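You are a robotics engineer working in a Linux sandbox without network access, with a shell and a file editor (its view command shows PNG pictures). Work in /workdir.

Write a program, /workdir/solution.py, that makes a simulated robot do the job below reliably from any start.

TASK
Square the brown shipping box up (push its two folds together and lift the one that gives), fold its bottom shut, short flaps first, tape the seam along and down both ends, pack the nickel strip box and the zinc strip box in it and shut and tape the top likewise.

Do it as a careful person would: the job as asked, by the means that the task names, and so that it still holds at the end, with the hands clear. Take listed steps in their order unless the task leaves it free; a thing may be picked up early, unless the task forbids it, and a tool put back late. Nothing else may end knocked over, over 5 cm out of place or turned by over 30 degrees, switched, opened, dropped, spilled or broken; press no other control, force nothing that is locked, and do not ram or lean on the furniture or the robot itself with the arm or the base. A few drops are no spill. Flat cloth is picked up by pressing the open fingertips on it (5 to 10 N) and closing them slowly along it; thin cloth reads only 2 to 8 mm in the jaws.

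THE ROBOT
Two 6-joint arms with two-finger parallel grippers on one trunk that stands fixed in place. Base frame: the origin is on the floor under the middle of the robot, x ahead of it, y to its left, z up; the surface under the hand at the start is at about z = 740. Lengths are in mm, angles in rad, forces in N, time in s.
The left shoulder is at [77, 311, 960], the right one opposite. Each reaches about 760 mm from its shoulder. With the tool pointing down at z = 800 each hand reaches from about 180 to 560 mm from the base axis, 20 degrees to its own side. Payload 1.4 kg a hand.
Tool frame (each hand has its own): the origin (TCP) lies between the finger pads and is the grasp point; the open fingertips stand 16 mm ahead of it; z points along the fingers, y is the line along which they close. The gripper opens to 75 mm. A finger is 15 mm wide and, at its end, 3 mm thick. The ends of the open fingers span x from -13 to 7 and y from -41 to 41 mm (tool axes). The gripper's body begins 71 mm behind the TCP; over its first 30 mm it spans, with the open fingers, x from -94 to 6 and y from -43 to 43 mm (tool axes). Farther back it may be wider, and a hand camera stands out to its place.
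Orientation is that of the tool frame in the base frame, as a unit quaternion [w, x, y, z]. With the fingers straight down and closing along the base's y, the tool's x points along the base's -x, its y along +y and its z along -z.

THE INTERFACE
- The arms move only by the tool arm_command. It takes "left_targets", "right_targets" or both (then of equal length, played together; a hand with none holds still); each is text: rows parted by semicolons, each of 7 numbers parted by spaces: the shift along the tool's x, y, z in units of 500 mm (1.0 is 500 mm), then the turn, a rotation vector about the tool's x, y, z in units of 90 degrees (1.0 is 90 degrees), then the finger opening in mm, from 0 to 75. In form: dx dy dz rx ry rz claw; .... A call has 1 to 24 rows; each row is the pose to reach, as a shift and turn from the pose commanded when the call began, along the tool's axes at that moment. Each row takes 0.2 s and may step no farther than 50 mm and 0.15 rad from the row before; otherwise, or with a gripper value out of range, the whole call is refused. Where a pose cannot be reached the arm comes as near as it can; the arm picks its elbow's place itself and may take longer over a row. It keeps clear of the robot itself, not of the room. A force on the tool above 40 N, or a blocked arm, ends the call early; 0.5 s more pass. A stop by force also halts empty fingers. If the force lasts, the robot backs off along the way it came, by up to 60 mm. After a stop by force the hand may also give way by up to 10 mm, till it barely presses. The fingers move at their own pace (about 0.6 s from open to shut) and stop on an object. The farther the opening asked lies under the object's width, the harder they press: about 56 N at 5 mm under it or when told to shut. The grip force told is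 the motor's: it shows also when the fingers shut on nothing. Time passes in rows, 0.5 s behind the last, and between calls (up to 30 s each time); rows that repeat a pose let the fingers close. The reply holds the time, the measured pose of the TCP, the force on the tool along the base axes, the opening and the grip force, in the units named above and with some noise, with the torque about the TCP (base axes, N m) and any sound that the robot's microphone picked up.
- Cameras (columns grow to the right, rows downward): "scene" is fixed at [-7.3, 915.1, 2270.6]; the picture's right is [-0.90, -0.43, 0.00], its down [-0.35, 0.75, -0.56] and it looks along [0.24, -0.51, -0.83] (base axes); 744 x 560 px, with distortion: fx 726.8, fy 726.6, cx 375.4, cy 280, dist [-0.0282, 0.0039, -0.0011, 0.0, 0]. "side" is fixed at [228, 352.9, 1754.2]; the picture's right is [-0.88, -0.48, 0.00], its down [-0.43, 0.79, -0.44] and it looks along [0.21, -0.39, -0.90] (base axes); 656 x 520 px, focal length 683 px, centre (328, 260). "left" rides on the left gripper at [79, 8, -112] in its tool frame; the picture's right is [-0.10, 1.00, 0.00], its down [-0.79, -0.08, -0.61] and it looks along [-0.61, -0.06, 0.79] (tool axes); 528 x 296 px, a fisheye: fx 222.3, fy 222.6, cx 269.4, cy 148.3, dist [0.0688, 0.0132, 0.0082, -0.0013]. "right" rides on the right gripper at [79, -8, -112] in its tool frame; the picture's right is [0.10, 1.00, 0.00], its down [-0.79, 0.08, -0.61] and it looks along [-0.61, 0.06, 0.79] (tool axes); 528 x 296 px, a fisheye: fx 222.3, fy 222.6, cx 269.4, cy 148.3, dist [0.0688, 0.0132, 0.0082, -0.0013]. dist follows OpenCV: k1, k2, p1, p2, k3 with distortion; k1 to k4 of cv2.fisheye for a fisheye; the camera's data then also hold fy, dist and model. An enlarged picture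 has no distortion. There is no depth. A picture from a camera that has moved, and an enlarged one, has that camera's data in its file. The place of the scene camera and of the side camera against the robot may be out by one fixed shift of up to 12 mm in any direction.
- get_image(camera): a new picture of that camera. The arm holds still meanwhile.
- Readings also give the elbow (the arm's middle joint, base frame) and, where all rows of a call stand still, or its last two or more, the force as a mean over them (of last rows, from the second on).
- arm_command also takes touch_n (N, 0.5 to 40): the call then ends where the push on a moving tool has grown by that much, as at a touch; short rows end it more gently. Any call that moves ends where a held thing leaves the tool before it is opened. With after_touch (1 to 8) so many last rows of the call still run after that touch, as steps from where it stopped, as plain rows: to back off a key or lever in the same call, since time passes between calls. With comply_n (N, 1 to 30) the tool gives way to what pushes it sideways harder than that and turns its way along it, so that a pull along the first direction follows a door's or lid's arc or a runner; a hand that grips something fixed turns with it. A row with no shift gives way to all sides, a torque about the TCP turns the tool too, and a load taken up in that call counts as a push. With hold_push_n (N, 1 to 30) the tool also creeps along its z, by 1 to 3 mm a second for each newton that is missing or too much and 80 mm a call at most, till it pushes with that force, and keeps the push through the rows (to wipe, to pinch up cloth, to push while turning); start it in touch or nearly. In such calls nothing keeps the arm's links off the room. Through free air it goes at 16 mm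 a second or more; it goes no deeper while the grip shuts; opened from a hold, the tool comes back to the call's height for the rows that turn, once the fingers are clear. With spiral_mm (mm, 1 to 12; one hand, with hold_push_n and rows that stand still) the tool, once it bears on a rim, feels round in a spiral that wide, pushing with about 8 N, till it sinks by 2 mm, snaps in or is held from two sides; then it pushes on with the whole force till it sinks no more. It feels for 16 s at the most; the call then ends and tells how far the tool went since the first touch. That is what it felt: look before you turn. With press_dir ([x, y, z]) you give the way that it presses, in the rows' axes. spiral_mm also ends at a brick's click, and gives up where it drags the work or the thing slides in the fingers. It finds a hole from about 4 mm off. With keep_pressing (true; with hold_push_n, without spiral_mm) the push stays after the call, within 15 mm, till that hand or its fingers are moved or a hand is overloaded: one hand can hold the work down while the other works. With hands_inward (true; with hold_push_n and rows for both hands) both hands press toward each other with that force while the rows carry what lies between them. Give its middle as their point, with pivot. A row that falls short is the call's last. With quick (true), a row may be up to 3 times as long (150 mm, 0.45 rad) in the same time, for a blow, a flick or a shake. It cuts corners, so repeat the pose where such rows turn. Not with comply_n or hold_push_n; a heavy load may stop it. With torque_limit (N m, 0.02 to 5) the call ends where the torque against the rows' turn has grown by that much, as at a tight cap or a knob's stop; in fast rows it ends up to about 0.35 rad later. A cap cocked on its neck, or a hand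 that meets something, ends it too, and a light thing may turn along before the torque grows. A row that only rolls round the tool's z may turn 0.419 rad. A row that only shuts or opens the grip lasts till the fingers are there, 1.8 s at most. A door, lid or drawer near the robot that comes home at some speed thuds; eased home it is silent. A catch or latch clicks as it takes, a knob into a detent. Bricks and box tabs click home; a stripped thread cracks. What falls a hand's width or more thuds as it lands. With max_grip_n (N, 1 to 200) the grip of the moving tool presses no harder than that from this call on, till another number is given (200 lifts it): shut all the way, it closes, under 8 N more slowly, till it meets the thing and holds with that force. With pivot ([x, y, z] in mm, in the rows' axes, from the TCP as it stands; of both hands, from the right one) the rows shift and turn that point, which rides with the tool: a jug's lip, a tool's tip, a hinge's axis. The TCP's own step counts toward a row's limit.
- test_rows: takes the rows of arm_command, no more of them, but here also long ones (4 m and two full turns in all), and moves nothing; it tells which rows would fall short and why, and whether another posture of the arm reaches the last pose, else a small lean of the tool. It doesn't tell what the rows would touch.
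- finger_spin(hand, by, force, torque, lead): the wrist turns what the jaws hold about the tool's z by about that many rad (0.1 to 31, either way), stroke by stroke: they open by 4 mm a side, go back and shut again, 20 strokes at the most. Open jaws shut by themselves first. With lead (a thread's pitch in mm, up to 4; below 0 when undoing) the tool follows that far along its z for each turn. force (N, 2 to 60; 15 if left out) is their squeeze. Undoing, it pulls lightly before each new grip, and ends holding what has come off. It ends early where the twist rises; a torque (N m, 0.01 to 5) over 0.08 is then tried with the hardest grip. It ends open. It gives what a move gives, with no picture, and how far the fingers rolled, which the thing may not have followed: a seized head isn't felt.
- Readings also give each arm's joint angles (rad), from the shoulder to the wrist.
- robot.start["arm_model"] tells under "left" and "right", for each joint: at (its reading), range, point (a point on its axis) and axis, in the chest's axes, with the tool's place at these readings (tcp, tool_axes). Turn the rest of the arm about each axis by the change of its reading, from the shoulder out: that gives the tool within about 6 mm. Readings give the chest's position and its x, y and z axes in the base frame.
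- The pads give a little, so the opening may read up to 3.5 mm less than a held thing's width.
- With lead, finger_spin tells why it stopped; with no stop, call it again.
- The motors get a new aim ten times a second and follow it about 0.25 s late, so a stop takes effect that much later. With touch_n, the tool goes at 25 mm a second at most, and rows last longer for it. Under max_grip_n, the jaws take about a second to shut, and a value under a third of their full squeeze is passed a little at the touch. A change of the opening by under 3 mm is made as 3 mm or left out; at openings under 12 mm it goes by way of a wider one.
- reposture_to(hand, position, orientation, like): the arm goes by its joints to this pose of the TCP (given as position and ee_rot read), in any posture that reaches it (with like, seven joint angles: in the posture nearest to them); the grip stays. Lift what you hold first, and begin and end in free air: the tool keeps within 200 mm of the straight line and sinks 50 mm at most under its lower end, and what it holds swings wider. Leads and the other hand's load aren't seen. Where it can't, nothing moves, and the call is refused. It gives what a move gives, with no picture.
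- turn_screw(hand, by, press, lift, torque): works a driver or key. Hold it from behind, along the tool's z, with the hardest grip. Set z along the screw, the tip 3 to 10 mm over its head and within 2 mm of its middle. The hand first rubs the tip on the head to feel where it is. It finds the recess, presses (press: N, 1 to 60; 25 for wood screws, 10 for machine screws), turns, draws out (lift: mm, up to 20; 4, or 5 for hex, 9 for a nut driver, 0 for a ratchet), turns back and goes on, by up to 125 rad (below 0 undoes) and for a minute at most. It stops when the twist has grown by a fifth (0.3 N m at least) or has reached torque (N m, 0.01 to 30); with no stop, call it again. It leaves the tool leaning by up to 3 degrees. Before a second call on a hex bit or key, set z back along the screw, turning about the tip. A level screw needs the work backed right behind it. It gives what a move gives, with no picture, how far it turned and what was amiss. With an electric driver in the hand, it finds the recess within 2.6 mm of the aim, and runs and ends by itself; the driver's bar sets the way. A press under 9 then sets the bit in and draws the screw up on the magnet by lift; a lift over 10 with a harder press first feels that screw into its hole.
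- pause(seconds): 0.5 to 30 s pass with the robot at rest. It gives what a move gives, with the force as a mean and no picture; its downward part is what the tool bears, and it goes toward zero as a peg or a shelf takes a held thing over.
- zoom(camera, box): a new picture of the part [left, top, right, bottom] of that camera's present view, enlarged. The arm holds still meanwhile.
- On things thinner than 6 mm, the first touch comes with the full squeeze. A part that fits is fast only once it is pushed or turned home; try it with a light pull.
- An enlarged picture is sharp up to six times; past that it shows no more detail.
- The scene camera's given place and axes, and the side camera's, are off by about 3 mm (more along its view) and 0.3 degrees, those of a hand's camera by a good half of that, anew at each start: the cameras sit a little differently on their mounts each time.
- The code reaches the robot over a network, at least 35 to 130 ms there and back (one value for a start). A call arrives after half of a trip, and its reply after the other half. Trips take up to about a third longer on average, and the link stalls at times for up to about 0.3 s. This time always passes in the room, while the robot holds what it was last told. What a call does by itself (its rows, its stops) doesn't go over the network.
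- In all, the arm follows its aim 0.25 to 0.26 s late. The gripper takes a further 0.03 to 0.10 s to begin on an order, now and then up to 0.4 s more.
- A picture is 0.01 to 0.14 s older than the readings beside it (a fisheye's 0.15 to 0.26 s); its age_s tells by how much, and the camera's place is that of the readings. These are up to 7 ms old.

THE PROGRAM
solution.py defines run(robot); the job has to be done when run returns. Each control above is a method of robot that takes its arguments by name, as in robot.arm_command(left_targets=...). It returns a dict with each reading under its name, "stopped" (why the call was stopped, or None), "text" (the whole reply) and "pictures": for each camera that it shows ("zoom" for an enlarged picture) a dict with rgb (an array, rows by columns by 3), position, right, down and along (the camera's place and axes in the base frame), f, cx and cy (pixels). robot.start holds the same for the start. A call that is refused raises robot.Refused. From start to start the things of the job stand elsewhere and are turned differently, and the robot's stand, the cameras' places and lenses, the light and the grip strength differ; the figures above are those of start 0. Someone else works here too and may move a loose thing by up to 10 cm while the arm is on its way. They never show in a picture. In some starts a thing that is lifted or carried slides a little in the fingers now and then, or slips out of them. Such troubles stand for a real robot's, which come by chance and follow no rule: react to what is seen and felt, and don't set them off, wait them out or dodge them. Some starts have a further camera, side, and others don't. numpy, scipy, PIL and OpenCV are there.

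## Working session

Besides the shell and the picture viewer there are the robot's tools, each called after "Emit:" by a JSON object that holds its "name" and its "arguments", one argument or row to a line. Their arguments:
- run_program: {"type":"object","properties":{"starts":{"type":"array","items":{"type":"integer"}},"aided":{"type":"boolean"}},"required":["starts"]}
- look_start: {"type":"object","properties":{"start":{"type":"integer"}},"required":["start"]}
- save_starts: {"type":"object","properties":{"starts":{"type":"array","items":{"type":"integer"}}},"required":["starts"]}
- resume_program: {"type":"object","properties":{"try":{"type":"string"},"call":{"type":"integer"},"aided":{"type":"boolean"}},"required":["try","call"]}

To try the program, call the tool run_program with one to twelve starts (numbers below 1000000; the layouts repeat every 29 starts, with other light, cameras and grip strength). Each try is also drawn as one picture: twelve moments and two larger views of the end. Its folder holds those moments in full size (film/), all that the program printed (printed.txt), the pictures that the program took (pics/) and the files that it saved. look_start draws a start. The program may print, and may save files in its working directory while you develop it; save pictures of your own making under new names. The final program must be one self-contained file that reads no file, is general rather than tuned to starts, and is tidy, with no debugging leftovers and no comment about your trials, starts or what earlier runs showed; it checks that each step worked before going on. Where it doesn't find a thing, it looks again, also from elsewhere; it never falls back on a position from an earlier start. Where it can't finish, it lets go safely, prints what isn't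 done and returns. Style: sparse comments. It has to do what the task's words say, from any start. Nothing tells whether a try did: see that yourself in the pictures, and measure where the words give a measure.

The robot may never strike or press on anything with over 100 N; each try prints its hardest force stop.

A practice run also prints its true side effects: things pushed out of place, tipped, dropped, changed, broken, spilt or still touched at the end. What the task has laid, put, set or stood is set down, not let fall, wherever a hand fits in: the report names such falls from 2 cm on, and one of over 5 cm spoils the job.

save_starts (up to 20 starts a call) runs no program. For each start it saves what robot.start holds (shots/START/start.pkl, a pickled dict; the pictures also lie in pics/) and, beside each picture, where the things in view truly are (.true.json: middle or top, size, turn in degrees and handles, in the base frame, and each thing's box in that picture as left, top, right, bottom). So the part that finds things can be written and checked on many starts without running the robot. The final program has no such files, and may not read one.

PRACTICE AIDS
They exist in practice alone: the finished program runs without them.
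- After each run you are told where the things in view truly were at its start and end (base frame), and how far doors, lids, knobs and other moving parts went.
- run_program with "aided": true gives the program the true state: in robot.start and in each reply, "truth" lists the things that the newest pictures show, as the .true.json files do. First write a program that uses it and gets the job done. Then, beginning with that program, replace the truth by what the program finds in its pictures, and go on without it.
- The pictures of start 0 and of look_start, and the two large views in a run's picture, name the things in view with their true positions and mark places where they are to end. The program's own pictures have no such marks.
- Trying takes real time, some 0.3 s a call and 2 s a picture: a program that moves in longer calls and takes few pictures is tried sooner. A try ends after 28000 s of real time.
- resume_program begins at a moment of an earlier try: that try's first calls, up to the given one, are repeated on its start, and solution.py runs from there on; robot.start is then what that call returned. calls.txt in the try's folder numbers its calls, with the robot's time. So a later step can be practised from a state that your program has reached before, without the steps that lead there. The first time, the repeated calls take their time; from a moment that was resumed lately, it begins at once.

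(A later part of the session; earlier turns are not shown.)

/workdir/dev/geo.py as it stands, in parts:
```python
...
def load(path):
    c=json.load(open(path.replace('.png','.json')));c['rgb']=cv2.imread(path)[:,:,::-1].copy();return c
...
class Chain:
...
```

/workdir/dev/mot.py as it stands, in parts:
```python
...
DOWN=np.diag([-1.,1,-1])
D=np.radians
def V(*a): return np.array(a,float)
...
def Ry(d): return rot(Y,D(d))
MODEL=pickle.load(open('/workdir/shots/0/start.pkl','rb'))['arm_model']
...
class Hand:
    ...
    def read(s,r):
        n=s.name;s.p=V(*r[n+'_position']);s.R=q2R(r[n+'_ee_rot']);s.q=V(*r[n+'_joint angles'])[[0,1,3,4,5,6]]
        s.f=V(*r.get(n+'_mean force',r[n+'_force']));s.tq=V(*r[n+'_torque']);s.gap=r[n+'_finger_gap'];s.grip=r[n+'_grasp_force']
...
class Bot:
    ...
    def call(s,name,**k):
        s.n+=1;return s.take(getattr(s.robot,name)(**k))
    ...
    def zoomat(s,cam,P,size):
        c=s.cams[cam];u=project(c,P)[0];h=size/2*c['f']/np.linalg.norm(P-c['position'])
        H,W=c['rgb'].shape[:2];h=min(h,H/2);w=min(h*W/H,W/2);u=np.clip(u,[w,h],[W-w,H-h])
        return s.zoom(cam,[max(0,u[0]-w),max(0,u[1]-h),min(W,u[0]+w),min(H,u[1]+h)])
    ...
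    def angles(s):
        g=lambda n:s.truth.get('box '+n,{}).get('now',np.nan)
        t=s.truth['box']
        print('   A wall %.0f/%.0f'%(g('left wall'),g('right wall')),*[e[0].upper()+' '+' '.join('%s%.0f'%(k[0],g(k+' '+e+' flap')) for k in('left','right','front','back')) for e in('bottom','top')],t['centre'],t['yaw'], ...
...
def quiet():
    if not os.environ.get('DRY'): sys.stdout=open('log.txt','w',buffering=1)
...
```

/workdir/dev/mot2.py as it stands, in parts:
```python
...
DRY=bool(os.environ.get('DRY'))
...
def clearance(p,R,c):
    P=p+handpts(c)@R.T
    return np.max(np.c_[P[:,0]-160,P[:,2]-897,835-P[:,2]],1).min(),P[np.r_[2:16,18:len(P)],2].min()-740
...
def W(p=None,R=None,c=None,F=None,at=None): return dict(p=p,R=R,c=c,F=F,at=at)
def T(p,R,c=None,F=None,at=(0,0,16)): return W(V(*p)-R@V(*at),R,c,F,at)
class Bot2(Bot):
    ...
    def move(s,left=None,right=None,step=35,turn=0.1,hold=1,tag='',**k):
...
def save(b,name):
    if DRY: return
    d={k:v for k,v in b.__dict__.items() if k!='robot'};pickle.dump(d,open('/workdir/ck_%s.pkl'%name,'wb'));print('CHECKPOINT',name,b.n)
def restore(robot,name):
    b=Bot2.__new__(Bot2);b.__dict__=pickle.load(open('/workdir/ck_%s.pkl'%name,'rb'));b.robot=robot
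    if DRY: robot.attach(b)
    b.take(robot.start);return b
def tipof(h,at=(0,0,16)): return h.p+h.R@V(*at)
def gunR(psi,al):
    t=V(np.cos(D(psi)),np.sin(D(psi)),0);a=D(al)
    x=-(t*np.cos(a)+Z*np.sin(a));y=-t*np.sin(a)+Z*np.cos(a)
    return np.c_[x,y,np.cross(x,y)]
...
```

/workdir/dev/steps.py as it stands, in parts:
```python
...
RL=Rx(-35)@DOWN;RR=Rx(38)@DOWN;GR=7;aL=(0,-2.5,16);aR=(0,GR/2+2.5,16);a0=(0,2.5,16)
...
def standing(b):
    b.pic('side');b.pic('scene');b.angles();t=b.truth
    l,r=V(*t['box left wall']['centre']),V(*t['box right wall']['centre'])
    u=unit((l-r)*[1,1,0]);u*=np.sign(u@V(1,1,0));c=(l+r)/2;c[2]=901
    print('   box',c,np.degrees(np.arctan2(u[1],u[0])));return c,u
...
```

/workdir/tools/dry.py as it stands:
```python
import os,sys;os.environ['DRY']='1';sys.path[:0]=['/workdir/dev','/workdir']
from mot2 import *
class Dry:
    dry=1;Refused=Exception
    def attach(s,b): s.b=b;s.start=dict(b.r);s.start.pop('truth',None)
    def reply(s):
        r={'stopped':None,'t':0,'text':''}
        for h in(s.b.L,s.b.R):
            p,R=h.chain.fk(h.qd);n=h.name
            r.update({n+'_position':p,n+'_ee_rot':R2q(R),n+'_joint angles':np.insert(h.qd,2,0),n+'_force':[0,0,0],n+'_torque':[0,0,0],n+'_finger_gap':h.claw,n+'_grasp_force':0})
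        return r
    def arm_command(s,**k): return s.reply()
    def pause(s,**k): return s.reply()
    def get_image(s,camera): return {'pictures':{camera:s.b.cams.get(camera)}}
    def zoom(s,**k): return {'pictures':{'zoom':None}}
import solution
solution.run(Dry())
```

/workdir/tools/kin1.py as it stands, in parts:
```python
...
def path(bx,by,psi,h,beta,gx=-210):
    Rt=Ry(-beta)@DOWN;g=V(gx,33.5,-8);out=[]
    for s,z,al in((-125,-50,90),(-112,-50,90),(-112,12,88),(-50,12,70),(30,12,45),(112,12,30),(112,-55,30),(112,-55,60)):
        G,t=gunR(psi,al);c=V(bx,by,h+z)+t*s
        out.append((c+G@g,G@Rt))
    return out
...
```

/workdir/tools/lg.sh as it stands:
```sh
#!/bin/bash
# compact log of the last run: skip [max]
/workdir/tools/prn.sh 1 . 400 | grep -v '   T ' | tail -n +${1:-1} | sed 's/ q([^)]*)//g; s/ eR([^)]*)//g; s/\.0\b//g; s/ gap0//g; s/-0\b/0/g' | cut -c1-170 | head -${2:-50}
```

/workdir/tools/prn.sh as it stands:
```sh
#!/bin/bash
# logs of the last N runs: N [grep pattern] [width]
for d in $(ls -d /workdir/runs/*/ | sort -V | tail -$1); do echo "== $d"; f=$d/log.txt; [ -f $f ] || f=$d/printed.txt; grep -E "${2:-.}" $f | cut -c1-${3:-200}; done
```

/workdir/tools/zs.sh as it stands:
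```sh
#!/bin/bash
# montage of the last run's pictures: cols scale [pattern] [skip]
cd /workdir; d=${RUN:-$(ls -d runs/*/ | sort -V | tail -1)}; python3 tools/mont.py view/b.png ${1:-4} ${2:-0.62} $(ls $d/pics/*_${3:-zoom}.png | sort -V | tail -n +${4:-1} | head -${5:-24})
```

View /workdir/start0/pics/000_side.png

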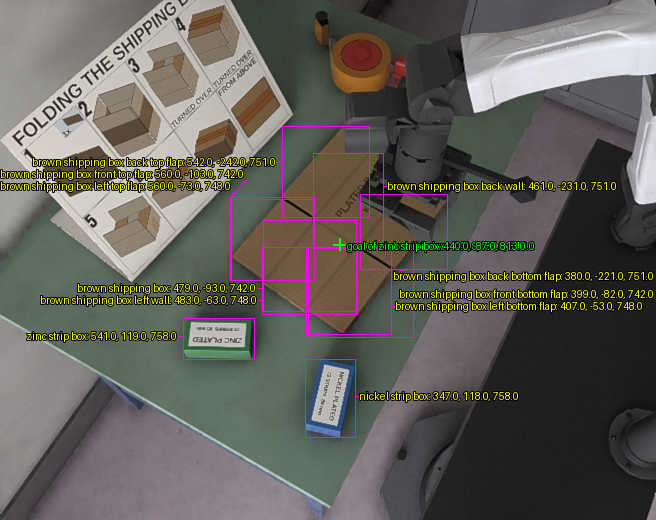

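```bash
cd /workdir; python3 -c "
import pickle,sys
sys.path.insert(0,'dev')
from mot2 import *
d=pickle.load(open('ck_e.pkl','rb'))
for k,t in d['truth'].items(): print(k,{a:b for a,b in t.items() if a not in ('name','box')})
"; cat runs/042_start26/calls.txt | tail -5 | cut -c1-200
```

```text
box {'centre': [245.0, -25.0, 856.0], 'size': [200.0, 91.0, 4.0], 'yaw': -92.0, 'tilt': 90, 'foot_top_z': [811.0, 902.0]}
nickel strip box {'centre': [246.0, 212.0, 758.0], 'size': [100.0, 52.0, 36.0], 'yaw': 180.0, 'tilt': 0, 'foot_top_z': [740.0, 776.0]}
box inside {'top': [316.0, -28.0, 896.0], 'size': [188.0, 128.0], 'yaw': -92.0}
zinc strip box {'centre': [519.0, 223.0, 758.0], 'size': [100.0, 52.0, 36.0], 'yaw': 179.0, 'tilt': 0, 'foot_top_z': [740.0, 776.0]}
box left bottom flap {'centre': [320.0, 71.0, 934.0], 'handles': [[342.0, 69.0, 961.0]], 'moves': 'turns', 'axis': [1.0, -0.08, 0.0], 'pivot': [320.0, 71.0, 898.0], 'now': -0.0, 'shut_open': [90.0, 0.0]}
box front bottom flap {'centre': [245.0, -25.0, 938.0], 'handles': [[246.0, 7.0, 965.0]], 'moves': 'turns', 'axis': [0.03, 1.0, 0.0], 'pivot': [245.0, -25.0, 902.0], 'now': 0.1, 'shut_open': [90.0, 0.0]}
box left wall {'centre': [320.0, 71.0, 856.0], 'moves': 'turns', 'axis': [0.0, 0.0, 1.0], 'pivot': [390.0, 63.0, 856.0], 'now': 87.3, 'shut_open': [90.0, 0.0]}
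box back bottom flap {'centre': [389.0, -37.0, 938.0], 'handles': [[388.0, -69.0, 965.0]], 'moves': 'turns', 'axis': [-0.03, -1.0, 0.0], 'pivot': [388.0, -37.0, 902.0], 'now': -1.4, 'shut_open': [90.0, 0.0]}
box back wall {'centre': [388.0, -37.0, 856.0], 'moves': 'turns', 'axis': [0.0, 0.0, 1.0], 'pivot': [383.0, -136.0, 856.0], 'now': 92.7, 'shut_open': [90.0, 0.0]}
box left top flap {'centre': [320.0, 71.0, 779.0], 'handles': [[320.0, 71.0, 752.0]], 'moves': 'turns', 'axis': [-1.0, 0.08, 0.0], 'pivot': [320.0, 71.0, 815.0], 'now': -0.0, 'shut_open': [90.0, 0.0]}
box front top flap {'centre': [246.0, -25.0, 775.0], 'handles': [[246.0, -25.0, 748.0]], 'moves': 'turns', 'axis': [-0.03, -1.0, 0.0], 'pivot': [245.0, -25.0, 811.0], 'now': 1.3, 'shut_open': [90.0, 0.0]}
box right bottom flap {'centre': [313.0, -133.0, 934.0], 'handles': [[290.0, -131.0, 961.0]], 'moves': 'turns', 'axis': [-1.0, 0.08, 0.0], 'pivot': [313.0, -133.0, 898.0], 'now': 0.0, 'shut_open': [90.0, 0.0]}
box right wall {'centre': [313.0, -133.0, 856.0], 'moves': 'turns', 'axis': [0.0, 0.0, 1.0], 'pivot': [243.0, -125.0, 856.0], 'now': 87.3, 'shut_open': [90.0, 0.0]}
box back top flap {'centre': [388.0, -37.0, 775.0], 'handles': [[388.0, -37.0, 748.0]], 'moves': 'turns', 'axis': [0.03, 1.0, 0.0], 'pivot': [388.0, -37.0, 811.0], 'now': 0.2, 'shut_open': [90.0, 0.0]}
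box right top flap {'centre': [313.0, -133.0, 779.0], 'handles': [[313.0, -133.0, 752.0]], 'moves': 'turns', 'axis': [1.0, -0.08, 0.0], 'pivot': [313.0, -133.0, 815.0], 'now': -0.0, 'shut_open': [90.0, 0.0]}
red tape gun {'centre': [389.0, -488.0, 769.0], 'size': [307.0, 125.0, 58.0], 'yaw': 5.0, 'tilt': 0, 'foot_top_z': [740.0, 798.0], 'handles': [[297.0, -513.0, 769.0]]}
box leaflet {'centre': [714.0, -135.0, 873.0], 'size': [420.0, 193.0, 265.0], 'yaw': -90.0, 'tilt': 0, 'foot_top_z': [740.0, 1005.0]}
111 167.0 s get_image
112 167.1 s get_image
113 169.7 s arm_command
114 169.8 s get_image
115 169.8 s get_image
```

View /workdir/runs/042_start26/film/11_170s.png

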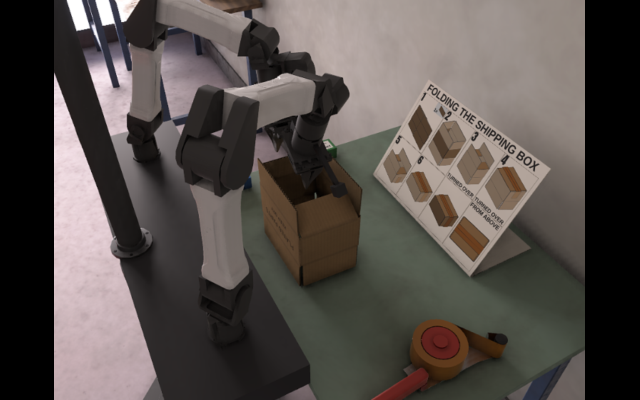

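```bash
cd /workdir; cat >> dev/steps.py <<'E'
def fl(c,o,hw,r,th,lean,F=0,dx=-35,pitch=0,gap=0):
    s=np.cross(Z,o);s*=np.sign(s[0]);H=c+o*hw+dx*s;t=D(th);d=Z*np.cos(t)-o*np.sin(t);n=o*np.cos(t)+Z*np.sin(t)
    z=(-Z*np.cos(D(lean))-o*np.sin(D(lean)))*np.cos(D(pitch))+s*np.sin(D(pitch))
    return T(H+r*d+3*n,aim(z,-s),gap,-F*n,(0,0,14))
E
cat > solution.py <<'E'
import sys;sys.path.insert(0,'/workdir/dev')
from steps import *
def run(robot):
    quiet();b=restore(robot,'e');L,R=b.L,b.R
    c=V(316.5,-31,898);u=Rz(-2)@Y
    def look(p=0):
        if p: b.pic('right')
        b.pic('side');b.angles()
        print('     tips',*[ii([102-abs((tipof(h)-c)@u),tipof(h)[2]-898]) for h in(L,R)])
    def go(seq,**k): b.move(left=[fl(c,u,102,*s) for s in seq],right=[fl(c,-u,102,*s) for s in seq],**k)
    go([(95,-35,35)]);go([(66,-25,35),(62,-10,35)],step=15)
    go([(60,0,35),(60,15,35,2),(60,30,35,3)],step=6);look()
    go([(60,45,35,4),(60,60,35,4)],step=6);look()
    go([(58,75,32,5),(56,90,30,5)],step=6);look(1)
    go([(56,t,30,0) for t in(80,60,40)],step=15);look()
    go([(56,t,30,5) for t in(60,75,90)],step=10);look()
    b.call('pause',seconds=20);look()
    go([(56,t,30,0) for t in(80,60,40)],step=15);look()
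    go([(56,t,30,5) for t in(60,75,90)]+[(52,t,22,6) for t in(105,120,135)],step=8);look(1)
    go([(52,t,25,0) for t in(120,100,80,60,40)],step=15);look()
    save(b,'f')
    b.move(left=[fl(c,u,102,50,t,45,F) for t,F in((60,2),(75,4),(90,5))])
    o=-u;Rr=aim(-Z*np.cos(D(10))-o*np.sin(D(10)),-X);sg=np.sign(Rr[:,1]@u)
    def sq(x,z,g,F=0): return T(c+o*(102-x)-35*X+z*Z,Rr,g,-F*Z,(0,sg*g/2,15))
    b.move(right=[sq(48,70,0),sq(48,70,70)]);b.move(right=[sq(48,35,70),sq(48,0,70,5),sq(45,-20,70,7),sq(40,-36,70,7)],step=8);look(1)
    for g in(40,28,18):
        b.move(right=sq(g-3,-36,g,7),hold=4);look(1)
    b.move(right=[sq(35,-36,50,0),sq(45,0,70),sq(45,50,70)],step=10);look(1)
E
python3 tools/dry.py | grep -E '!|rror'
```

```text
(no output)
```

Emit:
{"name": "resume_program", "arguments": {
  "try": "042_start26",
  "call": 87,
  "aided": true
}}

```text
start 26: the program ran to its end; ended at 200 s after 39 calls; force stops 0; side effects: ct carton left bottom is still touched; picture: runs/043_start26/film.png
truly, at the start (base frame, mm): brown shipping box middle [350.0, -105.0, 742.0], turned -90.0 degrees; nickel strip box middle [361.0, 136.0, 758.0], turned 115.0 degrees; brown shipping box inside top [310.0, -105.0, 813.0], turned -90.0 degrees; zinc strip box middle [473.0, 180.0, 758.0], turned 133.0 degrees; brown shipping box left bottom flap middle [273.0, -75.0, 748.0], turned to 0.0 degrees (shut 90.0, open 0.0); brown shipping box front bottom flap middle [269.0, -105.0, 742.0], turned to 0.0 degrees (shut 90.0, open 0.0); brown shipping box left wall middle [350.0, -75.0, 748.0], turned to 2.0 degrees (shut 90.0, open 0.0); brown shipping box back bottom flap middle [269.0, -245.0, 751.0], turned to 0.0 degrees (shut 90.0, open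 0.0); brown shipping box back wall middle [350.0, -245.0, 751.0], turned to 178.0 degrees (shut 90.0, open 0.0); brown shipping box left top flap middle [427.0, -75.0, 748.0], turned to 0.0 degrees (shut 90.0, open 0.0); brown shipping box front top flap middle [431.0, -105.0, 742.0], turned to 0.0 degrees (shut 90.0, open 0.0); brown shipping box right bottom flap middle [273.0, -275.0, 744.0], turned to -0.0 degrees (shut 90.0, open 0.0); brown shipping box right wall middle [350.0, -275.0, 744.0], turned to 2.0 degrees (shut 90.0, open 0.0); brown shipping box back top flap middle [431.0, -245.0, 751.0], turned to 0.0 degrees (shut 90.0, open 0.0); brown shipping box right top flap middle [428.0, -275.0, 744.0], turned to -0.0 degrees (shut 90.0, open 0.0); red tape gun middle [389.0, -488.0, 769.0], turned 5.0 degrees
truly, at the end (base frame, mm): brown shipping box middle [261.0, -35.0, 856.0], turned -91.0 degrees; nickel strip box middle [246.0, 212.0, 758.0], turned 180.0 degrees; brown shipping box inside top [332.0, -36.0, 896.0], turned -91.0 degrees; zinc strip box middle [519.0, 223.0, 758.0], turned 179.0 degrees; brown shipping box left bottom flap middle [333.0, 34.0, 878.0], turned to 124.8 degrees (shut 90.0, open 0.0); brown shipping box left wall middle [334.0, 63.0, 856.0], turned to 87.6 degrees (shut 90.0, open 0.0); brown shipping box right bottom flap middle [333.0, -105.0, 895.0], turned to 95.1 degrees (shut 90.0, open 0.0); brown shipping box front bottom flap middle [261.0, -35.0, 938.0], turned to -0.0 degrees (shut 90.0, open 0.0); brown shipping box right wall middle [331.0, -141.0, 856.0], turned to 87.6 degrees (shut 90.0, open 0.0); brown shipping box left top flap middle [334.0, 63.0, 779.0], turned to -0.0 degrees (shut 90.0, open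 0.0); brown shipping box front top flap middle [260.0, -35.0, 775.0], turned to -0.4 degrees (shut 90.0, open 0.0); brown shipping box back wall middle [404.0, -43.0, 856.0], turned to 92.4 degrees (shut 90.0, open 0.0); brown shipping box back bottom flap middle [405.0, -43.0, 938.0], turned to -1.3 degrees (shut 90.0, open 0.0); brown shipping box right top flap middle [331.0, -141.0, 779.0], turned to -0.0 degrees (shut 90.0, open 0.0); brown shipping box back top flap middle [404.0, -43.0, 775.0], turned to 1.0 degrees (shut 90.0, open 0.0); red tape gun middle [389.0, -488.0, 769.0], turned 5.0 degrees
truly, parts that move: brown shipping box left bottom flap turns from 90 (shut) to 0 (open) degrees: 0 at the start, 0 to 145.6 on the way, 124.8 at the end; brown shipping box front bottom flap turns from 90 (shut) to 0 (open) degrees: 0 at the start, 0 to 0.1 on the way, -0 at the end; brown shipping box left wall turns from 90 (shut) to 0 (open) degrees: 2 at the start, 2 to 91 on the way, 87.6 at the end; brown shipping box back bottom flap turns from 90 (shut) to 0 (open) degrees: 0 at the start, -4.5 to 0 on the way, -1.3 at the end; brown shipping box back wall turns from 90 (shut) to 0 (open) degrees: 178 at the start, 89 to 178 on the way, 92.4 at the end; brown shipping box left top flap turns from 90 (shut) to 0 (open) degrees: 0 at the start, 0 to 0 on the way, -0 at the end; brown shipping box front top flap turns from 90 (shut) to 0 (open) degrees: 0 at the start, -2.1 to 1.3 on the way, -0.4 at the end; brown shipping box right bottom flap turns from 90 (shut) to 0 (open) degrees: -0 at the start, -0 to 165.5 on the way, 95.1 at the end
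```

```bash
cd /workdir; tools/lg.sh 1 70
```

```text
== /workdir/runs/043_start26/
88  l p(284,140,983) e(-4,3,-3) f(3,0,1) r p(274,-197,982) e(-2,0,-3) f(1,-1,2)  
89  l p(286,94,970) e(0,1,-1) f(-2,2,-1) r p(274,-154,967) e(-3,-1,-3) f(-3,-1,0)  
90  l p(283,59,961) e(-2,6,-2) f(-3,7,2) r p(275,-116,960) e(-3,-4,-3) f(1,-5,4)  
   A wall 87/87 B l22 r21 f0 b-1 T l0 r0 f1 b0 [245, -26, 856] -92 90
     tips (22,50) (24,48)
92  l p(280,34,939) e(-4,4,-3) f(0,3,5) r p(276,-91,939) e(-3,-2,-3) f(1,-3,6)  
   A wall 87/87 B l66 r58 f0 b-1 T l0 r0 f1 b0 [245, -26, 856] -92 90
     tips (47,27) (50,28)
94  l p(279,29,906) e(-4,6,-7) f(1,1,6) r p(277,-82,908) e(-3,0,-5) f(1,1,5)  
   A wall 87/87 B l112 r97 f0 b-1 T l0 r0 f1 b0 [245, -26, 856] -92 90
     tips (50,-6) (57,-4)
97  l p(285,46,954) e(1,0,-1) f(-2,0,-2) r p(279,-105,954) e(0,0,-1) f(0,0,-2)  
   A wall 88/88 B l58 r49 f0 b-1 T l0 r0 f0 b1 [247, -25, 856] -92 90
     tips (35,42) (35,42)
99  l p(279,30,904) e(-5,7,-9) f(1,-1,6) r p(275,-86,908) e(-4,-4,-6) f(0,-1,6)  
   A wall 87/87 B l114 r99 f0 b-1 T l0 r0 f1 b1 [246, -25, 856] -92 90
     tips (50,-8) (53,-4)
   A wall 87/87 B l116 r103 f0 b-1 T l0 r0 f1 b1 [246, -25, 856] -92 90
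     tips (50,-10) (53,-7)
103  l p(287,45,953) e(3,-1,-2) f(0,-1,-3) r p(279,-105,954) e(0,0,-1) f(0,2,-2)  
   A wall 87/87 B l70 r61 f0 b-1 T l0 r0 f0 b2 [250, -24, 856] -93 90
     tips (35,41) (34,42)
105  l p(283,40,876) e(-1,1,0) f(0,-6,13) r p(278,-100,876) e(-1,-1,0) f(1,4,11)  
   A wall 87/87 B l146 r144 f0 b-1 T l0 r0 f-2 b4 [252, -25, 856] -93 90
     tips (38,-37) (38,-37)
108  l p(285,45,952) e(1,-2,0) f(0,0,-2) r p(278,-105,951) e(-1,2,-2) f(0,1,-2)  
   A wall 87/87 B l80 r78 f0 b-1 T l0 r0 f-1 b2 [255, -22, 856] -94 90
     tips (34,40) (34,38)
CHECKPOINT f 109
110  l p(276,39,900) e(-7,7,-11) f(-1,1,6)  
111  r p(283,-116,975) e(3,6,-1) f(3,2,1) gap70  
112  r p(272,-134,861) e(-8,-4,-10) f(0,2,4) gap70  
   A wall 88/88 B l124 r148 f0 b-1 T l0 r0 f-1 b1 [257, -30, 856] -94 90
     tips (45,-10) (0,-53)
115  r p(274,-120,863) e(-5,-2,-11) f(-3,-2,1) gap40  
   A wall 88/88 B l124 r148 f0 b-1 T l0 r0 f0 b1 [259, -33, 856] -92 90
     tips (47,-11) (14,-51)
118  r p(272,-127,862) e(-6,-3,-12) f(3,5,-1) gap29  
   A wall 89/89 B l124 r158 f0 b-1 T l0 r0 f0 b1 [258, -34, 856] -93 90
     tips (47,-11) (7,-51)
121  r p(273,-129,863) e(-5,0,-12) f(4,5,-1) gap19  
   A wall 89/89 B l125 r166 f0 b-1 T l0 r0 f0 b1 [258, -35, 857] -92 90
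     tips (47,-11) (5,-51)
124  r p(278,-123,955) e(-2,2,-2) f(1,0,-2) gap70  
   A wall 88/88 B l125 r95 f0 b-1 T l0 r0 f0 b1 [261, -35, 856] -91 90
     tips (47,-11) (12,41)
```

```bash
cd /workdir; cat tools/kin1.py; cat runs/018_start22/solution.py; ls runs/01[0-9]*/pics/*zoom.png | head -40; cat tools/mont.py
```

```text
import sys;sys.path.insert(0,'/workdir/dev')
from mot2 import *
ch=Chain(MODEL['right'])
print(np.degrees(ch.lo),np.degrees(ch.hi))
def gunR(psi,al):
    t=V(np.cos(D(psi)),np.sin(D(psi)),0);a=D(al)
    x=-(t*np.cos(a)+Z*np.sin(a));y=-t*np.sin(a)+Z*np.cos(a)
    return np.c_[x,y,np.cross(x,y)],t
def path(bx,by,psi,h,beta,gx=-210):
    Rt=Ry(-beta)@DOWN;g=V(gx,33.5,-8);out=[]
    for s,z,al in((-125,-50,90),(-112,-50,90),(-112,12,88),(-50,12,70),(30,12,45),(112,12,30),(112,-55,30),(112,-55,60)):
        G,t=gunR(psi,al);c=V(bx,by,h+z)+t*s
        out.append((c+G@g,G@Rt))
    return out
def test(bx,by,psi,h,beta,verbose=False):
    best=-99,None
    for q0 in(D(V(10,30,90,30,45,90)),D(V(10,30,90,30,135,-90)),D(V(10,30,90,30,45,-90)),D(V(10,30,90,30,135,90))):
        q=q0;m=99;Q=[]
        for p,R in path(bx,by,psi,h,beta):
            q,e,a=ch.ik(p,R,q);Q.append(np.degrees(q))
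            if e>1 or a>.01: m=-e-a*100;break
            m=min(m,np.degrees(np.minimum(q-ch.lo,ch.hi-q)).min(),np.degrees(q[2])-25)
        if m>best[0]: best=m,np.array(Q)
    return best
if __name__=='__main__':
  for beta in(0,25,45):
    for bx,by in((300,-50),(400,-50),(450,-50),(350,50),(350,-150)):
        print(beta,bx,by,' '.join('%d:%.0f/%.0f'%(psi,test(bx,by,psi,904,beta)[0],test(bx,by,psi,837,beta)[0]) for psi in range(150,300,15)))
import sys;sys.path.insert(0,'/workdir/dev')
from mot2 import *
def run(robot):
    quiet();b=Bot2(robot);L,R=b.L,b.R
    b.pic('side');b.pic('scene');g=b.truth['red tape gun']
    G=Rz(g['yaw']);C=V(*g['centre'])+G@V(141.5,-50.5,0)
    Rt=Ry(-35)@DOWN;gp=V(-195,33.5,-8);at=Rt.T@-gp
    P=C+G@gp
    b.repost(R,P+V(-60,0,130),G@Rt)
    b.move(right=[W(P-G@Rt[:,2]*70,G@Rt,60),W(P)],step=15,hold=2)
    b.move(right=W(c=0),hold=4)
    R.mass=.45;R.com=Rt.T@(V(-110,55,0)-gp)
    b.move(right=W(P+160*Z),step=15,hold=2)
    w=T(V(470,-175,830),gunR(180,70)@Rt,at=at)
    jmove(b,R,w['p'],w['R'],D(V(0,20,90,50,35,90)))
    b.repost(L,V(330,20,860),aim(V(.1,-1,-.55),V(-1,0,0)))
    save(b,'g')
    def go(x,z,al=70,F=0,**k): return b.move(right=T(V(x,-175,z),gunR(180,al)@Rt,at=at,F=-F*Z),**k)
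    def look():
        b.pic('left');c=tipof(R,at);b.zoomat('left',c+V(10,0,10),170);b.zoomat('side',c,250);print('   roller',c);b.show('gun','tape');b.angles()
    look()
    go(470,764,step=10,F=0,hold=2);look()
    go(470,760,step=10,F=5,hold=2);look()
    go(420,760,step=10,F=5,hold=2);look()
    go(370,760,step=10,F=5,hold=2);look()
    go(340,790,step=10,F=0,hold=2);look()
    save(b,'h')
runs/010_start26/pics/005_zoom.png
runs/010_start26/pics/006_zoom.png
runs/010_start26/pics/010_zoom.png
runs/010_start26/pics/011_zoom.png
runs/010_start26/pics/014_zoom.png
runs/010_start26/pics/015_zoom.png
runs/012_start12/pics/015_zoom.png
runs/012_start12/pics/017_zoom.png
runs/012_start12/pics/019_zoom.png
runs/012_start12/pics/022_zoom.png
runs/012_start12/pics/024_zoom.png
runs/012_start12/pics/026_zoom.png
runs/013_start12/pics/016_zoom.png
runs/013_start12/pics/019_zoom.png
runs/013_start12/pics/021_zoom.png
runs/013_start12/pics/023_zoom.png
runs/013_start12/pics/026_zoom.png
runs/013_start12/pics/032_zoom.png
runs/013_start12/pics/038_zoom.png
runs/013_start12/pics/041_zoom.png
runs/013_start12/pics/043_zoom.png
runs/013_start12/pics/045_zoom.png
runs/013_start12/pics/048_zoom.png
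runs/013_start12/pics/054_zoom.png
runs/013_start12/pics/060_zoom.png
runs/013_start12/pics/063_zoom.png
runs/013_start12/pics/065_zoom.png
runs/013_start12/pics/068_zoom.png
runs/013_start12/pics/070_zoom.png
runs/013_start12/pics/077_zoom.png
runs/014_start12/pics/016_zoom.png
runs/014_start12/pics/018_zoom.png
runs/014_start12/pics/021_zoom.png
runs/014_start12/pics/023_zoom.png
runs/014_start12/pics/025_zoom.png
runs/014_start12/pics/027_zoom.png
runs/014_start12/pics/030_zoom.png
runs/014_start12/pics/032_zoom.png
runs/014_start12/pics/034_zoom.png
runs/014_start128/pics/016_zoom.png
import sys
from PIL import Image, ImageDraw
def mont(files,out,cols=3,crop=None,scale=1.0,labels=None):
    ims=[]
    for i,f in enumerate(files):
        im=Image.open(f).convert('RGB') if isinstance(f,str) else f
        if crop: im=im.crop(crop)
        if scale!=1: im=im.resize((int(im.width*scale),int(im.height*scale)),Image.LANCZOS)
        d=ImageDraw.Draw(im); d.text((3,3),labels[i] if labels else (f[-34:] if isinstance(f,str) else str(i)),fill=(255,255,0))
        ims.append(im)
    w=max(i.width for i in ims);h=max(i.height for i in ims)
    rows=(len(ims)+cols-1)//cols
    M=Image.new('RGB',(w*cols,h*rows))
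    for k,im in enumerate(ims): M.paste(im,((k%cols)*w,(k//cols)*h))
    M.save(out)
if __name__=='__main__':
    out=sys.argv[1];cols=int(sys.argv[2]);sc=float(sys.argv[3])
    mont(sys.argv[4:],out,cols,None,sc)
```

```bash
cd /workdir; ls runs/018_start22/pics | head -30 | tr '\n' ' '; RUN=runs/018_start22 tools/zs.sh 3 0.8 zoom 1 6
```

```text
000_left.json 000_left.png 000_right.json 000_right.png 000_scene.json 000_scene.png 000_side.json 000_side.png 001_side.json 001_side.png 002_scene.json 002_scene.png 011_left.json 011_left.png 012_zoom.json 012_zoom.png 013_zoom.json 013_zoom.png 015_left.json 015_left.png 016_zoom.json 016_zoom.png 017_zoom.json 017_zoom.png 020_left.json 020_left.png 021_zoom.json 021_zoom.png 022_zoom.json 022_zoom.png 
```

View /workdir/view/b.png

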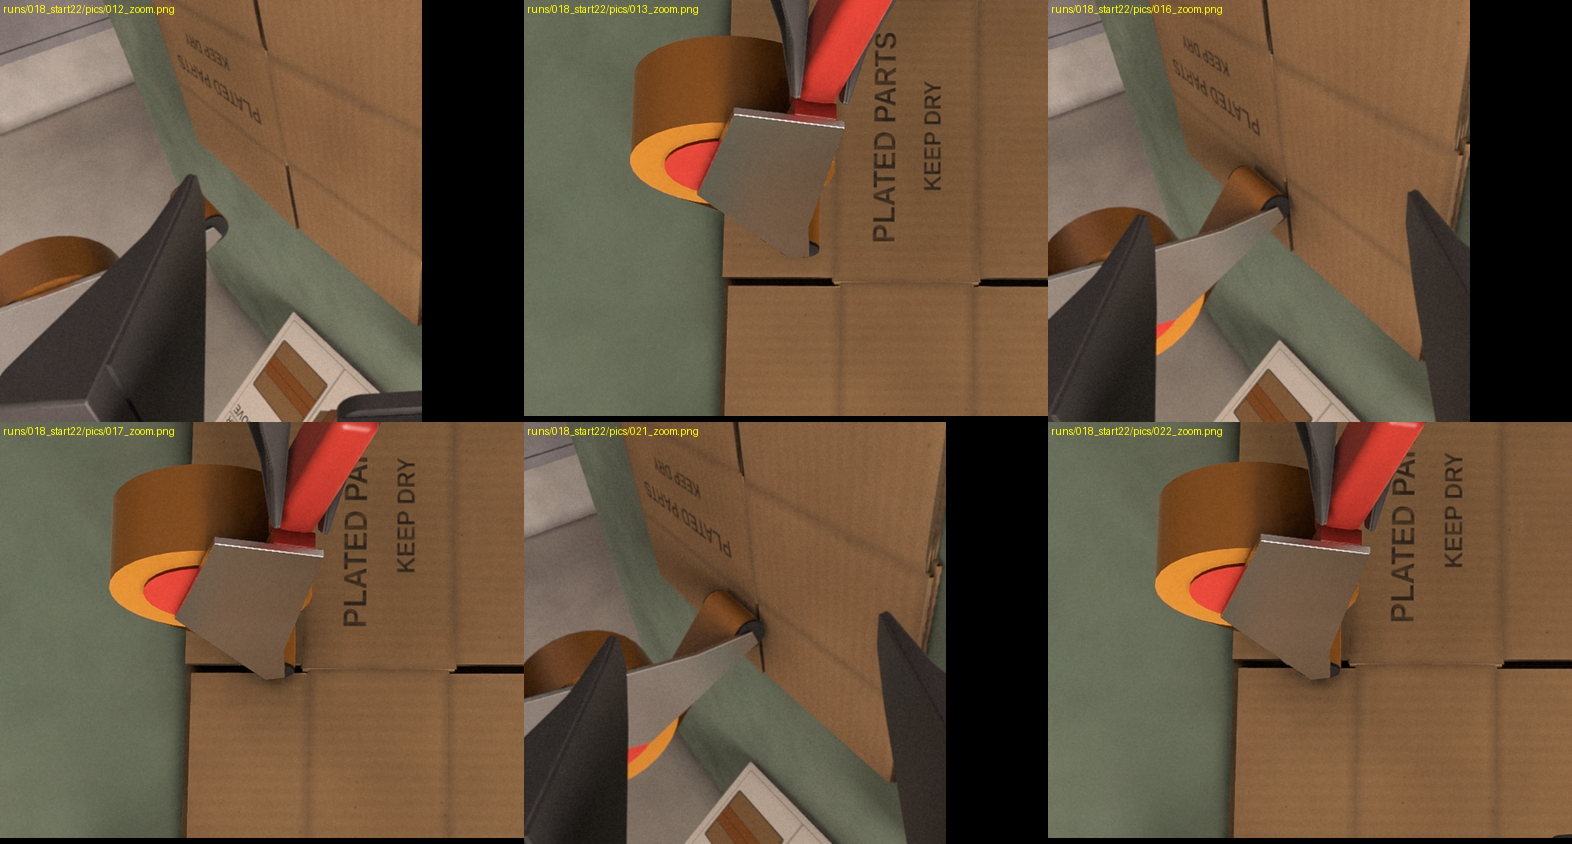

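```bash
cd /workdir; cat > tools/kin4.py <<'E'
import sys;sys.path.insert(0,'/workdir/dev')
from mot2 import *
ch=Chain(MODEL['right'])
def test(bx,by,psi,h,beta,gx,A=(85,80,55,35,35)):
    Rt=Ry(-beta)@DOWN;g=V(gx,33.5,-8);t=V(np.cos(D(psi)),np.sin(D(psi)),0)
    best=-99,None
    for q0 in(D(V(10,30,90,30,45,90)),D(V(10,30,90,30,135,-90))):
        q=q0;m=99;Q=[]
        for (s,z),al in zip(((-115,-50),(-112,12),(0,12),(112,12),(115,-55)),A):
            G=gunR(psi,al);p=V(bx,by,h+z)+t*s+G@g;R=G@Rt
            q,e,a=ch.ik(p,R,q);Q.append(np.r_[np.degrees(q),p,clearance(p,R,22)[0]])
            if e>1 or a>.01: m=-e-a*100;break
            m=min(m,np.degrees(np.minimum(q-ch.lo,ch.hi-q)).min(),np.degrees(q[2])-20,clearance(p,R,22)[0])
        if m>best[0]: best=m,np.array(Q)
    return best
if __name__=='__main__':
  for beta in(15,35):
    for bx,by in((330,-50),(400,-50),(450,-50),(330,50),(400,50),(330,-150),(400,-150),(450,-150)):
        print(beta,bx,by,' '.join('%d:%3.0f/%3.0f'%(psi,test(bx,by,psi,904,beta,-195)[0],test(bx,by,psi,833,beta,-195)[0]) for psi in range(165,256,15)))
  np.set_printoptions(precision=0)
  print(test(400,-100,195,904,35,-195))
E
python3 tools/kin4.py
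```

```text
15 330 -50 165:-70/-70 180:-24/-24 195:-36/-46 210:-52/-63 225:-95/-78 240:-99/-99 255:-99/-99
15 400 -50 165:-66/-66 180:-14/-14 195:-13/-27 210:-87/-71 225:-99/-99 240:-99/-99 255:-99/-99
15 450 -50 165:-64/-64 180: -8/ -8 195:-51/-40 210:-99/-99 225:-99/-99 240:-99/-99 255:-99/-99
15 330 50 165:-99/-99 180:-72/-72 195:-24/-24 210:-17/-23 225:-68/-57 240:-99/-99 255:-99/-99
15 400 50 165:-94/-94 180:-63/-63 195: -8/ -4 210:-74/-63 225:-99/-99 240:-99/-99 255:-99/-99
15 330 -150 165:-13/-13 180:-99/-26 195:-78/-24 210:-99/-99 225:-99/-99 240:-99/-99 255:-99/-99
15 400 -150 165: -7/ -7 180:  5/-56 195:-53/-61 210:-99/-99 225:-99/-99 240:-99/-99 255:-99/-99
15 450 -150 165:-11/-11 180:-12/-20 195:-93/-76 210:-99/-99 225:-99/-99 240:-99/-99 255:-99/-99
35 330 -50 165:-27/-27 180: -7/ -7 195:-95/-94 210:-26/ -4 225:-66/-44 240:-99/-86 255:-99/-99
35 400 -50 165:-21/-21 180:-11/-10 195:-21/-94 210:-64/-45 225:-99/-83 240:-99/-99 255:-99/-99
35 450 -50 165:-18/-18 180:-13/-94 195:-61/-43 210:-99/-86 225:-99/-99 240:-99/-99 255:-99/-99
35 330 50 165:-63/-63 180:-28/-28 195:-10/-10 210:-31/-13 225:-73/-56 240:-89/-96 255:-99/-99
35 400 50 165:-54/-54 180:-17/-17 195:-38/-16 210:-85/-69 225:-99/-99 240:-99/-99 255:-99/-99
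35 330 -150 165: -4/ -4 180:-37/-57 195:-16/-84 210:-99/-50 225:-99/-99 240:-99/-99 255:-99/-99
35 400 -150 165:-40/-40 180: -9/ -9 195:-49/-53 210:-86/-68 225:-99/-99 240:-99/-99 255:-99/-99
35 450 -150 165:-11/ -9 180:-19/-89 195:-63/-43 210:-99/-82 225:-99/-99 240:-99/-99 255:-99/-99
(np.float64(-26.09477124086967), array([[  10.,   70.,    3.,   88.,   35.,   82.,  525.,  -58., 1051.,  332.]]))
```

```bash
cd /workdir; cat >> dev/steps.py <<'E'
def turnbox(b,c,u,c1,top=972):
    R=b.R;yaw=np.degrees(np.arctan2(-u[0],u[1]))
    def pose(m,yw,dz,g=None): return T(V(m[0],m[1],top-45+dz)+Rz(yw)@V(72,0,0),Rz(yw)@aim(-Z,-Y),g)
    b.move(right=[pose(c,yaw,62,45),pose(c,yaw,0)],step=20,hold=2);b.move(right=W(c=0),hold=4)
    b.move(right=[pose(c,yaw,12)]+[pose(c+(c1-c)*k/6,yaw+(-90-yaw)*k/6,12) for k in range(1,7)]+[pose(c1,-90,-1)],step=15,hold=2)
    b.move(right=W(c=40),hold=3);b.move(right=pose(c1,-90,62))
RP=aim((0,-1,-1),Z)
aP=(-28,0,-5)
E
cat > solution.py <<'E'
import sys;sys.path.insert(0,'/workdir/dev')
from steps import *
def run(robot):
    quiet();b=restore(robot,'f');L,R=b.L,b.R
    def look(p=0):
        if p: b.pic('left')
        b.pic('side');b.angles()
    b.move(left=T((290,120,1000),RL),right=T((290,-180,1000),RR))
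    b.move(left=T((300,300,950),DOWN),right=T((400,-500,900),Ry(-20)@DOWN,75))
    b.pic('right')
    if not DRY: b.zoomat('right',V(500,-515,770),150)
    c,u=standing(b)
    if DRY: c,u=V(326,-31,901),Y
    b.move(right=T((380,-200,1000),Ry(-10)@DOWN))
    turnbox(b,c,u,V(390,-130,901))
    b.move(right=T((330,-350,1000),RR,0));c,u=standing(b)
    if DRY: c,u=V(390,-130,901),X
    c[2]=902;v=np.cross(Z,u);save(b,'i')
    def go(seq,**k): b.move(left=[fl(c,v,72,*s,dx=0,pitch=10) for s in seq],right=[fl(c,-v,72,*s,dx=0,pitch=10) for s in seq],**k)
    go([(95,-35,45)]);go([(66,-25,45),(62,-10,45)],step=15)
    go([(60,0,45),(60,15,45,3),(60,30,45,4)],step=6);look(1)
    go([(58,45,45,5),(55,60,45,5)],step=6);look(1)
    go([(52,75,45,6),(50,88,45,6)],step=6);look(1)
    go([(52,t,45,0) for t in(80,60,40)]+[(70,0,45,0)],step=15);look(1)
    b.move(right=T((330,-350,1000),RR,0),left=T(c+V(-40,90,100),RP,20,at=aP))
    b.move(left=[T(c+V(-40,0,75),RP,20,at=aP),T(c+V(-40,0,45),RP,20,-2*Z,at=aP),T(c+V(-40,0,2),RP,20,-10*Z,at=aP)],step=8,hold=2);look(1)
    save(b,'j')
E
python3 tools/dry.py | grep -E '!|rror'
```

```text
  ! 116 CLIPPED right x11 1 (390,-95,1009) (35,36,50,89,90,-23)
  ! 116 UNREACHABLE right x10 107 (397,-42,1006) 0.48 (42,48,26,88,90,-43)
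  ! 118 UNREACHABLE right x1 6 (398,-31,955) 0.02 (43,48,43,88,90,-47)
  ! 118 CLIPPED right x2 1 (398,-31,955) (43,49,42,89,89,-48)
  ! 120 CLIPPED right x1 1 (390,-202,1005) (14,28,64,89,89,16)
  ! 121 UNREACHABLE right x3 47 (330,-360,1013) 0.21 (-27,24,76,88,57,-33)
  ! 121 CLIPPED right x3 1 (347,-315,1011) (-16,19,82,89,63,-18)
  ! 124 UNREACHABLE right x3 35 (336,-350,1010) 0.16 (-26,23,78,88,55,-31)
  ! 124 CLIPPED right x4 1 (336,-350,1010) (-26,22,79,89,54,-30)
  ! 138 CLIPPED left x4 1 (354,-63,1014) (36,13,101,36,56,119)
  ! 138 UNREACHABLE left x3 14 (350,-63,1018) 0.31 (36,12,103,34,55,118)
  ! 138 CLIPPED right x6 1 (348,-315,1003) (-21,21,84,89,52,-25)
  ! 138 UNREACHABLE right x5 47 (330,-360,1013) 0.21 (-27,24,76,88,57,-33)
  ! 139 UNREACHABLE left x22 21 (350,-153,956) 0.48 (46,28,98,19,61,118)
  ! 139 CLIPPED left x22 1 (350,-71,1016) (38,14,102,32,57,119)
```

```bash
cd /workdir; python3 - <<'E'
s=open('dev/steps.py').read()
i=s.index('def turnbox')
s=s[:i]+'''def turnbox(b,c,u,c1,top=972):
    R=b.R;yaw=np.degrees(np.arctan2(-u[0],u[1]))
    def pose(m,yw,dz,g=None,p=0): return T(V(m[0],m[1],top-45+dz)+Rz(yw)@V(-72,0,0),Ry(-p)@Rz(yw)@aim(-Z,-Y),g)
    b.move(right=[pose(c,yaw,62,45),pose(c,yaw,0)],step=20,hold=2);b.move(right=W(c=0),hold=4)
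    b.move(right=[pose(c,yaw,12)]+[pose(c+(c1-c)*k/6,yaw+(-90-yaw)*k/6,12) for k in range(1,7)]+[pose(c1,-90,-1)],step=15,hold=2)
    b.move(right=W(c=40),hold=3);b.move(right=pose(c1,-90,62,None,15))
RP=Rz(35)@aim((0,-1,-1),Z)
aP=(-28,0,-5)
PARKR=T((280,-350,980),Ry(-10)@DOWN,0);PARKL=T((280,300,980),Ry(-10)@DOWN,0)
'''
open('dev/steps.py','w').write(s)
s=open('solution.py').read()
s=s.replace("T((330,-350,1000),RR,0)","PARKR").replace("T((380,-200,1000),Ry(-10)@DOWN)","T((300,-250,990),Ry(-10)@DOWN)")
open('solution.py','w').write(s)
E
python3 tools/dry.py | grep -E '!|rror'
```

```text
  ! 138 UNREACHABLE left x10 42 (363,-59,1018) 0.96 (45,0,121,14,83,118)
  ! 138 CLIPPED left x10 1 (368,-63,1008) (39,6,115,11,73,119)
  ! 139 UNREACHABLE left x22 47 (363,-149,993) 1.07 (54,16,109,9,89,118)
  ! 139 CLIPPED left x22 1 (363,-67,1016) (46,3,119,12,84,119)
```

```bash
cd /workdir; sed -i 's/^RP=.*/RP=Rz(-35)@Ry(-25)@DOWN/; s/^aP=.*/aP=(0,0,16)/' dev/steps.py; sed -i 's/RP,20/RP,75/g; s/V(-40,0,75)/V(-40,0,60)/; s/-10\*Z/-14*Z/; s/V(-40,90,100)/V(-40,60,85)/' solution.py; python3 tools/dry.py | grep -E '!|rror'
```

```text
(no output)
```

Emit:
{"name": "resume_program", "arguments": {
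  "try": "043_start26",
  "call": 109,
  "aided": true
}}

```text
start 26: the program ran to its end; ended at 230 s after 33 calls; force stops 0; side effects: ct carton right bottom is still touched; ct carton front bottom is still touched; picture: runs/044_start26/film.png
truly, at the start (base frame, mm): brown shipping box middle [350.0, -105.0, 742.0], turned -90.0 degrees; nickel strip box middle [361.0, 136.0, 758.0], turned 115.0 degrees; brown shipping box inside top [310.0, -105.0, 813.0], turned -90.0 degrees; zinc strip box middle [473.0, 180.0, 758.0], turned 133.0 degrees; brown shipping box left bottom flap middle [273.0, -75.0, 748.0], turned to 0.0 degrees (shut 90.0, open 0.0); brown shipping box front bottom flap middle [269.0, -105.0, 742.0], turned to 0.0 degrees (shut 90.0, open 0.0); brown shipping box left wall middle [350.0, -75.0, 748.0], turned to 2.0 degrees (shut 90.0, open 0.0); brown shipping box back bottom flap middle [269.0, -245.0, 751.0], turned to 0.0 degrees (shut 90.0, open 0.0); brown shipping box back wall middle [350.0, -245.0, 751.0], turned to 178.0 degrees (shut 90.0, open 0.0); brown shipping box left top flap middle [427.0, -75.0, 748.0], turned to 0.0 degrees (shut 90.0, open 0.0); brown shipping box front top flap middle [431.0, -105.0, 742.0], turned to 0.0 degrees (shut 90.0, open 0.0); brown shipping box right bottom flap middle [273.0, -275.0, 744.0], turned to -0.0 degrees (shut 90.0, open 0.0); brown shipping box right wall middle [350.0, -275.0, 744.0], turned to 2.0 degrees (shut 90.0, open 0.0); brown shipping box back top flap middle [431.0, -245.0, 751.0], turned to 0.0 degrees (shut 90.0, open 0.0); brown shipping box right top flap middle [428.0, -275.0, 744.0], turned to -0.0 degrees (shut 90.0, open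 0.0); red tape gun middle [389.0, -488.0, 769.0], turned 5.0 degrees
truly, at the end (base frame, mm): brown shipping box middle [404.0, -97.0, 856.0], turned 179.0 degrees; nickel strip box middle [246.0, 212.0, 758.0], turned 180.0 degrees; zinc strip box middle [519.0, 223.0, 758.0], turned 179.0 degrees; brown shipping box front bottom flap middle [404.0, -99.0, 938.0], turned to 3.2 degrees (shut 90.0, open 0.0); brown shipping box right bottom flap middle [334.0, -168.0, 886.0], turned to 110.3 degrees (shut 90.0, open 0.0); brown shipping box right wall middle [301.0, -167.0, 856.0], turned to 89.8 degrees (shut 90.0, open 0.0); brown shipping box left bottom flap middle [469.0, -170.0, 905.0], turned to 79.4 degrees (shut 90.0, open 0.0); brown shipping box front top flap middle [404.0, -96.0, 775.0], turned to -1.0 degrees (shut 90.0, open 0.0); brown shipping box back bottom flap middle [401.0, -239.0, 938.0], turned to 2.7 degrees (shut 90.0, open 0.0); brown shipping box back wall middle [401.0, -241.0, 857.0], turned to 90.2 degrees (shut 90.0, open 0.0); brown shipping box right top flap middle [301.0, -167.0, 779.0], turned to -0.0 degrees (shut 90.0, open 0.0); brown shipping box back top flap middle [401.0, -240.0, 775.0], turned to 0.9 degrees (shut 90.0, open 0.0); red tape gun middle [389.0, -488.0, 769.0], turned 5.0 degrees; box leaflet middle [714.0, -135.0, 873.0], turned -90.0 degrees
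truly, parts that move: brown shipping box left bottom flap turns from 90 (shut) to 0 (open) degrees: 0 at the start, 0 to 145.6 on the way, 79.4 at the end; brown shipping box front bottom flap turns from 90 (shut) to 0 (open) degrees: 0 at the start, -1.2 to 14.2 on the way, 3.2 at the end; brown shipping box left wall turns from 90 (shut) to 0 (open) degrees: 2 at the start, 2 to 89.9 on the way, 89.9 at the end; brown shipping box back bottom flap turns from 90 (shut) to 0 (open) degrees: 0 at the start, -1.4 to 15.3 on the way, 2.7 at the end; brown shipping box back wall turns from 90 (shut) to 0 (open) degrees: 178 at the start, 89.3 to 178 on the way, 90.2 at the end; brown shipping box left top flap turns from 90 (shut) to 0 (open) degrees: 0 at the start, 0 to 0 on the way, -0 at the end; brown shipping box front top flap turns from 90 (shut) to 0 (open) degrees: 0 at the start, -2.1 to 1.9 on the way, -1 at the end; brown shipping box right bottom flap turns from 90 (shut) to 0 (open) degrees: -0 at the start, -0 to 143.6 on the way, 110.3 at the end
```

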